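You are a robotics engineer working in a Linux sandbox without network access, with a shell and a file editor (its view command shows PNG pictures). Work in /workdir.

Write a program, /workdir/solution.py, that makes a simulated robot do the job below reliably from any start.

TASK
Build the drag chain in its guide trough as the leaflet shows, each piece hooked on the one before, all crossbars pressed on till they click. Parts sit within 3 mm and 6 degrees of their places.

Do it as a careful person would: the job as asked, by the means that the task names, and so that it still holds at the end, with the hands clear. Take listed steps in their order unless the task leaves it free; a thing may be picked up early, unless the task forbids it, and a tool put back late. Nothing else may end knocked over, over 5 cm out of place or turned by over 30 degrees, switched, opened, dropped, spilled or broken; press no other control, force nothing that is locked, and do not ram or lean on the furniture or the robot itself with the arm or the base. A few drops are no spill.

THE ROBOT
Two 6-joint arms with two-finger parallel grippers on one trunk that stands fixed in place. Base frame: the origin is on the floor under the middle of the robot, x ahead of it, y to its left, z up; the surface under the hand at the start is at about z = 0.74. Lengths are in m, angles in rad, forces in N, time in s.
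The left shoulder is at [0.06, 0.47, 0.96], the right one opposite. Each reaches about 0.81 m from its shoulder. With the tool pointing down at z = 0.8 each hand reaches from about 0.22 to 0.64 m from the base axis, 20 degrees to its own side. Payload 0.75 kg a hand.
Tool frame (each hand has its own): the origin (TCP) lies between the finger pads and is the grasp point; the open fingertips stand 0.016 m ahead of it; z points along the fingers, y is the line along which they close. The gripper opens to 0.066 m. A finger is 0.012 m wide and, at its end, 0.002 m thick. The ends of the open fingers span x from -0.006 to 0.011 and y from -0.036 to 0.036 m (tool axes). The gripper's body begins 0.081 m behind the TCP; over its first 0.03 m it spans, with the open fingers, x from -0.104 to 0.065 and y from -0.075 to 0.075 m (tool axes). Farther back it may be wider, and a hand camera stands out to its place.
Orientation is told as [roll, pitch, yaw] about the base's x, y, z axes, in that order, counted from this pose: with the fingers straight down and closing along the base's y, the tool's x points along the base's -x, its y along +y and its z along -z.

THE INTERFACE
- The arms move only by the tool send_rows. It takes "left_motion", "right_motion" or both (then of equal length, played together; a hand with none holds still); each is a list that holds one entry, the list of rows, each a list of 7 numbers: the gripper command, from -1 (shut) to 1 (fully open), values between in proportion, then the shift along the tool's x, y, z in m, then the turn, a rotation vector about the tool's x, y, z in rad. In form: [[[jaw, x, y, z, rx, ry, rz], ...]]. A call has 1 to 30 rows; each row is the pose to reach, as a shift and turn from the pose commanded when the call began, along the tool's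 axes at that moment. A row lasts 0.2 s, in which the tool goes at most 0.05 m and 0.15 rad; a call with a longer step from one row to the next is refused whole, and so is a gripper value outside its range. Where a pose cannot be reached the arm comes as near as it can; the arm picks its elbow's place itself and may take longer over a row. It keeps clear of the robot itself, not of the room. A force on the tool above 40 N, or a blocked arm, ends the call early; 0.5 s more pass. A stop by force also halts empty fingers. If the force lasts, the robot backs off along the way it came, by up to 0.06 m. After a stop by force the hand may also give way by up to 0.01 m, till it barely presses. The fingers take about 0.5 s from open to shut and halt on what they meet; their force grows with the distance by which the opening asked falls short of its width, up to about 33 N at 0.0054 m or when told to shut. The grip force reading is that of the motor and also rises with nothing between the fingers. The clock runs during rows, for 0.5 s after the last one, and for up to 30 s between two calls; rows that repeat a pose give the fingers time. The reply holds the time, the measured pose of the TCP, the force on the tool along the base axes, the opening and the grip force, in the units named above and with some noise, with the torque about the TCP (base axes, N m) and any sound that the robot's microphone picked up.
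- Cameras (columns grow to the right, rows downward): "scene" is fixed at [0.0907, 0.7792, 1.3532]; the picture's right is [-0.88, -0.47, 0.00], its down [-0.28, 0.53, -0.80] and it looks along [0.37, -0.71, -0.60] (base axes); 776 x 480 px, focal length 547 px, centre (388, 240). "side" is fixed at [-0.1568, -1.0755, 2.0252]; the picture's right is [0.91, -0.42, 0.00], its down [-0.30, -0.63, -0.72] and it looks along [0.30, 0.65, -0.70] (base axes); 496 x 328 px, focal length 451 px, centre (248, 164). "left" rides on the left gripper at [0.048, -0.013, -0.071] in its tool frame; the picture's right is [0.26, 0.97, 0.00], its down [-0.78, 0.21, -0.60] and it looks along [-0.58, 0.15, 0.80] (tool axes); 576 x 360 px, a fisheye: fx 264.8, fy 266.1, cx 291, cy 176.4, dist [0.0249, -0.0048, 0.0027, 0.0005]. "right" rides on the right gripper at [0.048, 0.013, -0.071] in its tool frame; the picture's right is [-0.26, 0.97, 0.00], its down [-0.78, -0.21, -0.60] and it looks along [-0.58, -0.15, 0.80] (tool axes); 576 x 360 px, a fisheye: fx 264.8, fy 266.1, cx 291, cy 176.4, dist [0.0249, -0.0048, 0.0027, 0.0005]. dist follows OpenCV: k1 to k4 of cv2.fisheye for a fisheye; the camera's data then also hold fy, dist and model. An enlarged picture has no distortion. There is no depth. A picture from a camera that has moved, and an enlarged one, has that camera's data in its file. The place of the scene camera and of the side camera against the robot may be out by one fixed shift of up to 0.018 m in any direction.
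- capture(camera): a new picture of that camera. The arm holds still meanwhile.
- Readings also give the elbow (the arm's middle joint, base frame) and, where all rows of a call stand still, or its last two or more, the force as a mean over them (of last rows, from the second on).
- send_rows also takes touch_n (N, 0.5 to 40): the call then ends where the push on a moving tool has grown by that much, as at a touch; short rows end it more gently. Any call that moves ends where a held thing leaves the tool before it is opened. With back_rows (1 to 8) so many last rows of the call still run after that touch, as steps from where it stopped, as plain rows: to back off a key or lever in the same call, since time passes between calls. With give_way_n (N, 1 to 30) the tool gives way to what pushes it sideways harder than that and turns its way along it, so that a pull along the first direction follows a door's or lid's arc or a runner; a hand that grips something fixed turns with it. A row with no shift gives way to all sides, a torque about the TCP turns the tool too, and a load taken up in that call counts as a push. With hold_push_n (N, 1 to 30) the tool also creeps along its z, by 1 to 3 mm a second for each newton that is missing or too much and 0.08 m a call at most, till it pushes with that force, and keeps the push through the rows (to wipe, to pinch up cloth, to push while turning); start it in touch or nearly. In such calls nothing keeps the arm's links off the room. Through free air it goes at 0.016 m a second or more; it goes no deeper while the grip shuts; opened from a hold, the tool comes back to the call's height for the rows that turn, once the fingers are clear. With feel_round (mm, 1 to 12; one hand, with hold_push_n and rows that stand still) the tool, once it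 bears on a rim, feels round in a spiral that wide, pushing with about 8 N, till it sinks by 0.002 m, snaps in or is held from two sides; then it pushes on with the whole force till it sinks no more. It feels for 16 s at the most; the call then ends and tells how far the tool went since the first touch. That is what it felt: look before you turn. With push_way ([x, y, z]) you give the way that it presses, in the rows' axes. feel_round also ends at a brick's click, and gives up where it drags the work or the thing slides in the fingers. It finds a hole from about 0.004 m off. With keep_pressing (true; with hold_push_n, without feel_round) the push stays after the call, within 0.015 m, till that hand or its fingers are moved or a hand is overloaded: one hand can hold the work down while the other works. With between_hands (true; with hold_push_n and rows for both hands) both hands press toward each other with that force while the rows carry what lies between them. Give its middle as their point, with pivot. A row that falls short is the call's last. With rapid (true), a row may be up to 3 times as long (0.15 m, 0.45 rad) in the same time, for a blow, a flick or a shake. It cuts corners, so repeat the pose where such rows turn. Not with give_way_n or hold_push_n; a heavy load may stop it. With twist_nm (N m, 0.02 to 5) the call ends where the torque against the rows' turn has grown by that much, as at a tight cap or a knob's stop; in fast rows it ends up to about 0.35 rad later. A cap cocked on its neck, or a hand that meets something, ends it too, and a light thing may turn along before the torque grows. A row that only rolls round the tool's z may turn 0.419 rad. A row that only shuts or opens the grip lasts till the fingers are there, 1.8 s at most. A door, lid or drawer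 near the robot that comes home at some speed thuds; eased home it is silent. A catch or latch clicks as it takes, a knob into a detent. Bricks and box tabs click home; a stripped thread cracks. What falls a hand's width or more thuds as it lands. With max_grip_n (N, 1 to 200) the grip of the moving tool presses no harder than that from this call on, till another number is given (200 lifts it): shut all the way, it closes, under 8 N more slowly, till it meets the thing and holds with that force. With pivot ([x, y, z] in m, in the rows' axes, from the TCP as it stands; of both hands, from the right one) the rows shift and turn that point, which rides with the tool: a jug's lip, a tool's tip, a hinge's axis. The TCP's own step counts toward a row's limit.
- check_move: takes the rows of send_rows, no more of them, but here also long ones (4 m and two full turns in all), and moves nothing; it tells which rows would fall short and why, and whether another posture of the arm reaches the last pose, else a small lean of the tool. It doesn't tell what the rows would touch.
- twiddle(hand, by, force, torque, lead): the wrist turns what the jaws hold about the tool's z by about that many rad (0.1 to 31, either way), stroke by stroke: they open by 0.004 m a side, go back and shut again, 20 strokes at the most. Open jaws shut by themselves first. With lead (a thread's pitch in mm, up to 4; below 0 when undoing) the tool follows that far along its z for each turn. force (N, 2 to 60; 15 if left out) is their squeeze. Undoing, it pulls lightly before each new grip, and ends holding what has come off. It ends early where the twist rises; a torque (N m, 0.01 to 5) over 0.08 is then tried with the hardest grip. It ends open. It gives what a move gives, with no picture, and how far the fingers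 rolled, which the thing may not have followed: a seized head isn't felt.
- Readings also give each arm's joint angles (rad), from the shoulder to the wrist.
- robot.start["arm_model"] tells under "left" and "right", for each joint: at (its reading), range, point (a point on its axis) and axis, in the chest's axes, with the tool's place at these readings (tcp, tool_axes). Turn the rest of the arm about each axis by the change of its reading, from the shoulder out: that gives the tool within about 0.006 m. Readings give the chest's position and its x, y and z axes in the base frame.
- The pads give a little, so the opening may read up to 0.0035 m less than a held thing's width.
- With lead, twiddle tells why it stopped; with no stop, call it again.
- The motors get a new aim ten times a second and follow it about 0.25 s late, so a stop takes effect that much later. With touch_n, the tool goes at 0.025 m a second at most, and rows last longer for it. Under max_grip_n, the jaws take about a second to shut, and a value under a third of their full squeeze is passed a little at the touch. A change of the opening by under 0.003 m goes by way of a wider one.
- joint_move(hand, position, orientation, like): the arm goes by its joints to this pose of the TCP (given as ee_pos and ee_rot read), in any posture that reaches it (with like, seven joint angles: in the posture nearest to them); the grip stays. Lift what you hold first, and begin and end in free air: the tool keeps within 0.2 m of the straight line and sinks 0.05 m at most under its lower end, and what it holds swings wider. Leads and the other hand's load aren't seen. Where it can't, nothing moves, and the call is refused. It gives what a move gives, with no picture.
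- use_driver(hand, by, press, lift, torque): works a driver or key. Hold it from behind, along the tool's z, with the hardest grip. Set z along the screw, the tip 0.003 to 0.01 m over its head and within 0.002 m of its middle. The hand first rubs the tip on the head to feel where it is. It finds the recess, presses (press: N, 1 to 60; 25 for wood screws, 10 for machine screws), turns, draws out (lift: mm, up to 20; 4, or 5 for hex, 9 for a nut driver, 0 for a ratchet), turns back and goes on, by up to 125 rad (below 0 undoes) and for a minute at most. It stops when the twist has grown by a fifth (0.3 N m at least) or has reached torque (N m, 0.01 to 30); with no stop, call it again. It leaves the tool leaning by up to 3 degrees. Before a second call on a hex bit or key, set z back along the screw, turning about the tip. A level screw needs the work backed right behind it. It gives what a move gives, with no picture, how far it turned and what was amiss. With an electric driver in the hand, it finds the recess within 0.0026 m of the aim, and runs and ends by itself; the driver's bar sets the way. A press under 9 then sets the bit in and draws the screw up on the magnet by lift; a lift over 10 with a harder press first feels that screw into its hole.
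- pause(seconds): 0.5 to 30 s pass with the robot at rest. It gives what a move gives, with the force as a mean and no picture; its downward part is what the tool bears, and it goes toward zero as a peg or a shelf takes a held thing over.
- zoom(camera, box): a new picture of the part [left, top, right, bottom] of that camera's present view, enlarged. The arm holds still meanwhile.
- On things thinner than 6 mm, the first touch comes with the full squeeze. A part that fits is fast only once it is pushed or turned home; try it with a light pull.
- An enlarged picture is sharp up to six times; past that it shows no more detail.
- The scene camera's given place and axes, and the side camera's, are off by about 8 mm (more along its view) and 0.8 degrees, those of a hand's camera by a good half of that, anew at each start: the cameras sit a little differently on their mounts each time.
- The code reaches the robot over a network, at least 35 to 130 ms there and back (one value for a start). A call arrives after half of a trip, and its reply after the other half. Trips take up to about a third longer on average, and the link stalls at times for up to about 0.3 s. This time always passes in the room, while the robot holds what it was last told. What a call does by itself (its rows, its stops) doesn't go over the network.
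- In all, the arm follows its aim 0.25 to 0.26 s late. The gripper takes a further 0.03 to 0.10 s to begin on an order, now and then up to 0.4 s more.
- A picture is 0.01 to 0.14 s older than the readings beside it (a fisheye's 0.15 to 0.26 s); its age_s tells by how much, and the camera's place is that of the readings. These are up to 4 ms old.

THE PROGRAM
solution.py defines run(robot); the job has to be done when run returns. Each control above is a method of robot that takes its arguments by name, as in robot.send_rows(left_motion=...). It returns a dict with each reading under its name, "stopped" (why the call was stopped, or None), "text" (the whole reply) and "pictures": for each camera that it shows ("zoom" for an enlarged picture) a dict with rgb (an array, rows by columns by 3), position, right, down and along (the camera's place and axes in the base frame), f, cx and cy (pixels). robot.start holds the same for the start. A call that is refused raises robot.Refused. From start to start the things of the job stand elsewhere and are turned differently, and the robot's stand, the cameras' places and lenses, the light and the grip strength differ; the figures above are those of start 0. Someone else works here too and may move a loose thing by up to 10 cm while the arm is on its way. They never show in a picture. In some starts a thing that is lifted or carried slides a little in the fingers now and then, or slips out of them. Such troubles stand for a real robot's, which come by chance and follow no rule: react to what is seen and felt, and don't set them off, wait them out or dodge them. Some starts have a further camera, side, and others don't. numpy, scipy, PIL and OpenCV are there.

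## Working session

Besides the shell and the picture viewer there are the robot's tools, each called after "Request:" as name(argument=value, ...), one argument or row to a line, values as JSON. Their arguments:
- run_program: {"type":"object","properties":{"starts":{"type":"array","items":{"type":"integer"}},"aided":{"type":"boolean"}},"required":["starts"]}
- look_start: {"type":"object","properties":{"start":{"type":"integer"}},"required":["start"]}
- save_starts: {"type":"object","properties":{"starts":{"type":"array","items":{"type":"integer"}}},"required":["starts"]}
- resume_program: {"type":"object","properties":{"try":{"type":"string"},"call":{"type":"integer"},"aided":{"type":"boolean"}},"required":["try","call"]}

Start 0 reads:
time_s: 0.0
left_ee_pos: [0.397, 0.306, 1.09]
left_ee_rot: [0.004, 0.012, -0.002]
left_wrist_force: [0.7, -0.5, 0.3]
left_ft_torque: [-0.02, 0.01, 0.01]
left_finger_gap: 0.0658
left_grasp_force: 0.0
left_joint angles: [0.452, 0.066, 0.0, 1.389, 0.002, 1.698, 0.45]
left_elbow: [0.1313, 0.4358, 1.2557]
right_ee_pos: [0.3385, -0.0985, 1.0267]
right_ee_rot: [-0.014, 0.011, 0.003]
right_wrist_force: [0.1, 0.4, -0.9]
right_ft_torque: [0.01, -0.04, -0.05]
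right_finger_gap: 0.066
right_grasp_force: 0.1
right_joint angles: [0.927, 0.384, 0.0, 1.15, 0.0, 1.625, 0.923]
right_elbow: [0.1605, -0.3392, 1.2125]
chest position: [-0.0, 0.0001, 0.96]
chest axes: [[1.0, 0.0004, 0.0], [-0.0004, 1.0, 0.0], [0.0, 0.0, 1.0]]
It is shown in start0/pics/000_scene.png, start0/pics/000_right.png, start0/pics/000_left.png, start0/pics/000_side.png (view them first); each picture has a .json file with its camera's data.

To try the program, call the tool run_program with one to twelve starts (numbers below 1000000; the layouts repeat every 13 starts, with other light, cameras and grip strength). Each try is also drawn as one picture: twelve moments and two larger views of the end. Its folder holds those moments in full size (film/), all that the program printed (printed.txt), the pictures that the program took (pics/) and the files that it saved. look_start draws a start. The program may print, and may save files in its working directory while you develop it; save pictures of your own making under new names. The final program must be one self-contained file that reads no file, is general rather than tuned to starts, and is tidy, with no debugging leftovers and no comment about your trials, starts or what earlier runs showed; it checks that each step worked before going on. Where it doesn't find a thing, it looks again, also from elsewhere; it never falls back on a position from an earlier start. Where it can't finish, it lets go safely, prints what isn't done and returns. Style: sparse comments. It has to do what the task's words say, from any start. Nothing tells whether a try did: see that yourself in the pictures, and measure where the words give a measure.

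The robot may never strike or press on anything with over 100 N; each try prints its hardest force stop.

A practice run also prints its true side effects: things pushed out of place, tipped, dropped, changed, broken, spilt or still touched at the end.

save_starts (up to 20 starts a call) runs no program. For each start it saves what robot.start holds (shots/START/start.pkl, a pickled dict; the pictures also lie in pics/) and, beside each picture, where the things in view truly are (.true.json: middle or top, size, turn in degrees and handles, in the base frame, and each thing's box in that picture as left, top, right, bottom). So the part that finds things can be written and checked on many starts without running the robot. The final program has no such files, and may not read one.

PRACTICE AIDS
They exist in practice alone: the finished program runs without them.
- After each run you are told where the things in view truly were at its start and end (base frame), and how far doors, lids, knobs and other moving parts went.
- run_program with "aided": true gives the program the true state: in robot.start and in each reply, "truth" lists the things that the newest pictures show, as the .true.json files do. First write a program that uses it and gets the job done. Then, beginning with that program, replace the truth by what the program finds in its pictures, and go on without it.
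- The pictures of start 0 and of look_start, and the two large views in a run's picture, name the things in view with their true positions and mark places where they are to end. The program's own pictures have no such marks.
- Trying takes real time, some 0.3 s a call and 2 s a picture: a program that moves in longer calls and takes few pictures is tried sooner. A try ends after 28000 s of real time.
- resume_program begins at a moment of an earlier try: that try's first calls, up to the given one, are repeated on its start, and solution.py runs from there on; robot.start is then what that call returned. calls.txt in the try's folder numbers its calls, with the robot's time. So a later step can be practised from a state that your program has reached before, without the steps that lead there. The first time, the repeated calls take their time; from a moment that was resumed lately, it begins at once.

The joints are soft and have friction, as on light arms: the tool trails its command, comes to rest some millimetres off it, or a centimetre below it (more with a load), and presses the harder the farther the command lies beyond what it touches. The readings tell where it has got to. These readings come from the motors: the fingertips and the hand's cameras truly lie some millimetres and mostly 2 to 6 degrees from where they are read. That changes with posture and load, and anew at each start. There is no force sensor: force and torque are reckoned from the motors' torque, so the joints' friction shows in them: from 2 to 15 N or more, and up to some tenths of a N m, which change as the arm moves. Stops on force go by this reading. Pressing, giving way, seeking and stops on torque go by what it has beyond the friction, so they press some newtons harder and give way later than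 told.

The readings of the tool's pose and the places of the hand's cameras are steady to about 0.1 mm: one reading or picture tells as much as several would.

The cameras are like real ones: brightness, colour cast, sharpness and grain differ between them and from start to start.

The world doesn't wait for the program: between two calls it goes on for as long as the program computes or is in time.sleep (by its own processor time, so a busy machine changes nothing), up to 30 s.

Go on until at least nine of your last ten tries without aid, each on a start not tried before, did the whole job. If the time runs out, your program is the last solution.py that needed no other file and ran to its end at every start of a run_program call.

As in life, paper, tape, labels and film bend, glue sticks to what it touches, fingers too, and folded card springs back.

```bash
cd /workdir && ls -laR . | head -50 && cat start0/pics/*.json; nproc; free -g
```

```text
.:
total 16
drwxr-xr-x  4 agent agent 4096 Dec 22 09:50 .
drwxr-xr-x 22 root  root  4096 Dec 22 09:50 ..
drwxr-xr-x  2 agent agent 4096 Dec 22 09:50 pics
drwxr-xr-x  3 agent agent 4096 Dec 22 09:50 start0

./pics:
total 8
drwxr-xr-x 2 agent agent 4096 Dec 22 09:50 .
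drwxr-xr-x 4 agent agent 4096 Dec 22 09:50 ..

./start0:
total 12
drwxr-xr-x 3 agent agent 4096 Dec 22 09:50 .
drwxr-xr-x 4 agent agent 4096 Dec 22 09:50 ..
drwxr-xr-x 2 agent agent 4096 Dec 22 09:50 pics

./start0/pics:
total 1408
drwxr-xr-x 2 agent agent   4096 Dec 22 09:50 .
drwxr-xr-x 3 agent agent   4096 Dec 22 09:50 ..
-rw-r--r-- 1 agent agent    271 Jan  1  1970 000_left.json
-rw-r--r-- 1 agent agent 304169 Jan  1  1970 000_left.png
-rw-r--r-- 1 agent agent    274 Jan  1  1970 000_right.json
-rw-r--r-- 1 agent agent 285386 Jan  1  1970 000_right.png
-rw-r--r-- 1 agent agent    198 Jan  1  1970 000_scene.json
-rw-r--r-- 1 agent agent 569036 Jan  1  1970 000_scene.png
-rw-r--r-- 1 agent agent    199 Jan  1  1970 000_side.json
-rw-r--r-- 1 agent agent 253065 Jan  1  1970 000_side.png
{"position": [0.3497, 0.293, 1.1615], "right": [-0.2545, 0.967, 0.0088], "down": [0.7837, 0.2008, 0.5877], "along": [0.5667, 0.1564, -0.809], "f": 264.8, "cx": 291.0, "cy": 176.4, "fy": 266.1, "dist": [0.0249, -0.0048, 0.0027, 0.0005], "model": "fisheye", "age_s": 0.185}{"position": [0.2915, -0.0854, 1.098], "right": [0.2526, 0.9675, -0.0144], "down": [0.7827, -0.1955, 0.591], "along": [0.569, -0.1605, -0.8066], "f": 264.8, "cx": 291.0, "cy": 176.4, "fy": 266.1, "dist": [0.0249, -0.0048, 0.0027, 0.0005], "model": "fisheye", "age_s": 0.202}{"position": [0.0907, 0.7792, 1.3532], "right": [-0.8833, -0.4688, 0.0], "down": [-0.2818, 0.5309, -0.7992], "along": [0.3747, -0.7059, -0.6011], "f": 547.2, "cx": 388.0, "cy": 240.0, "age_s": 0.02}{"position": [-0.1568, -1.0755, 2.0252], "right": [0.9059, -0.4234, 0.0], "down": [-0.2956, -0.6324, -0.7161], "along": [0.3032, 0.6487, -0.698], "f": 450.6, "cx": 248.0, "cy": 164.0, "age_s": 0.024}2
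               total        used        free      shared  buff/cache   available
Mem:               3           0           3           0           0           3
Swap:              0           0           0
```

View /workdir/start0/pics/000_scene.png

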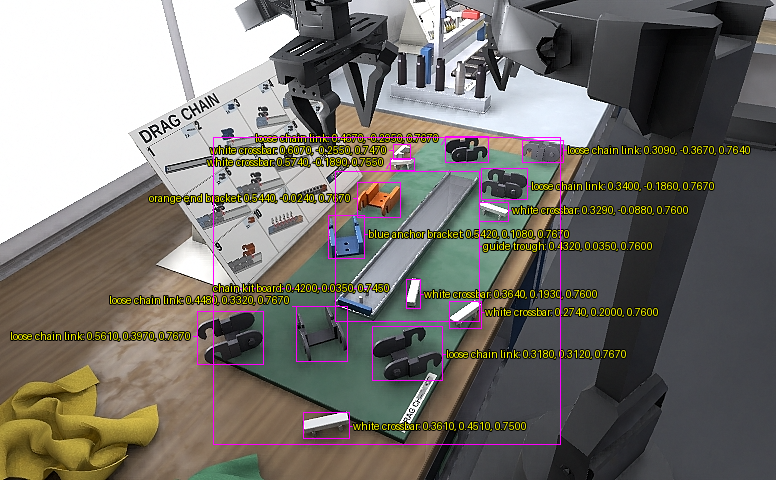

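View /workdir/start0/pics/000_right.png

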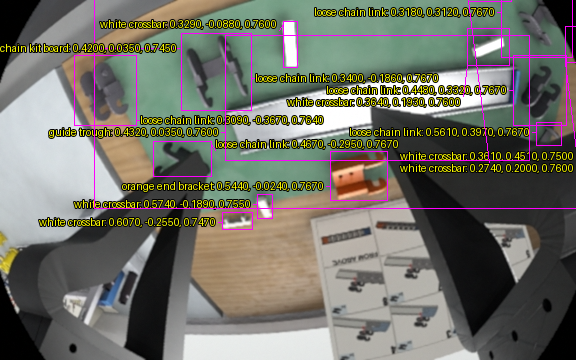

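View /workdir/start0/pics/000_left.png

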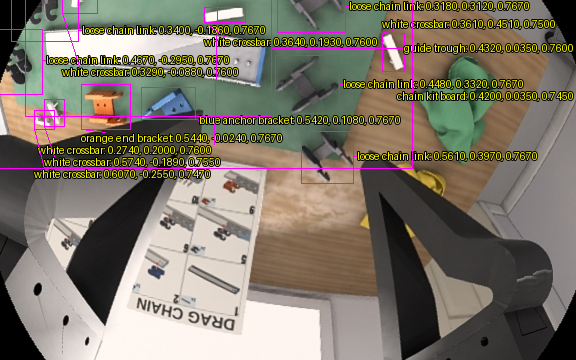

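View /workdir/start0/pics/000_side.png

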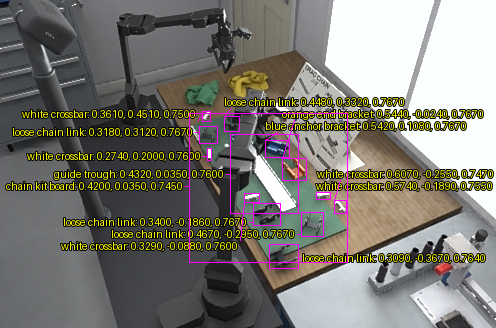

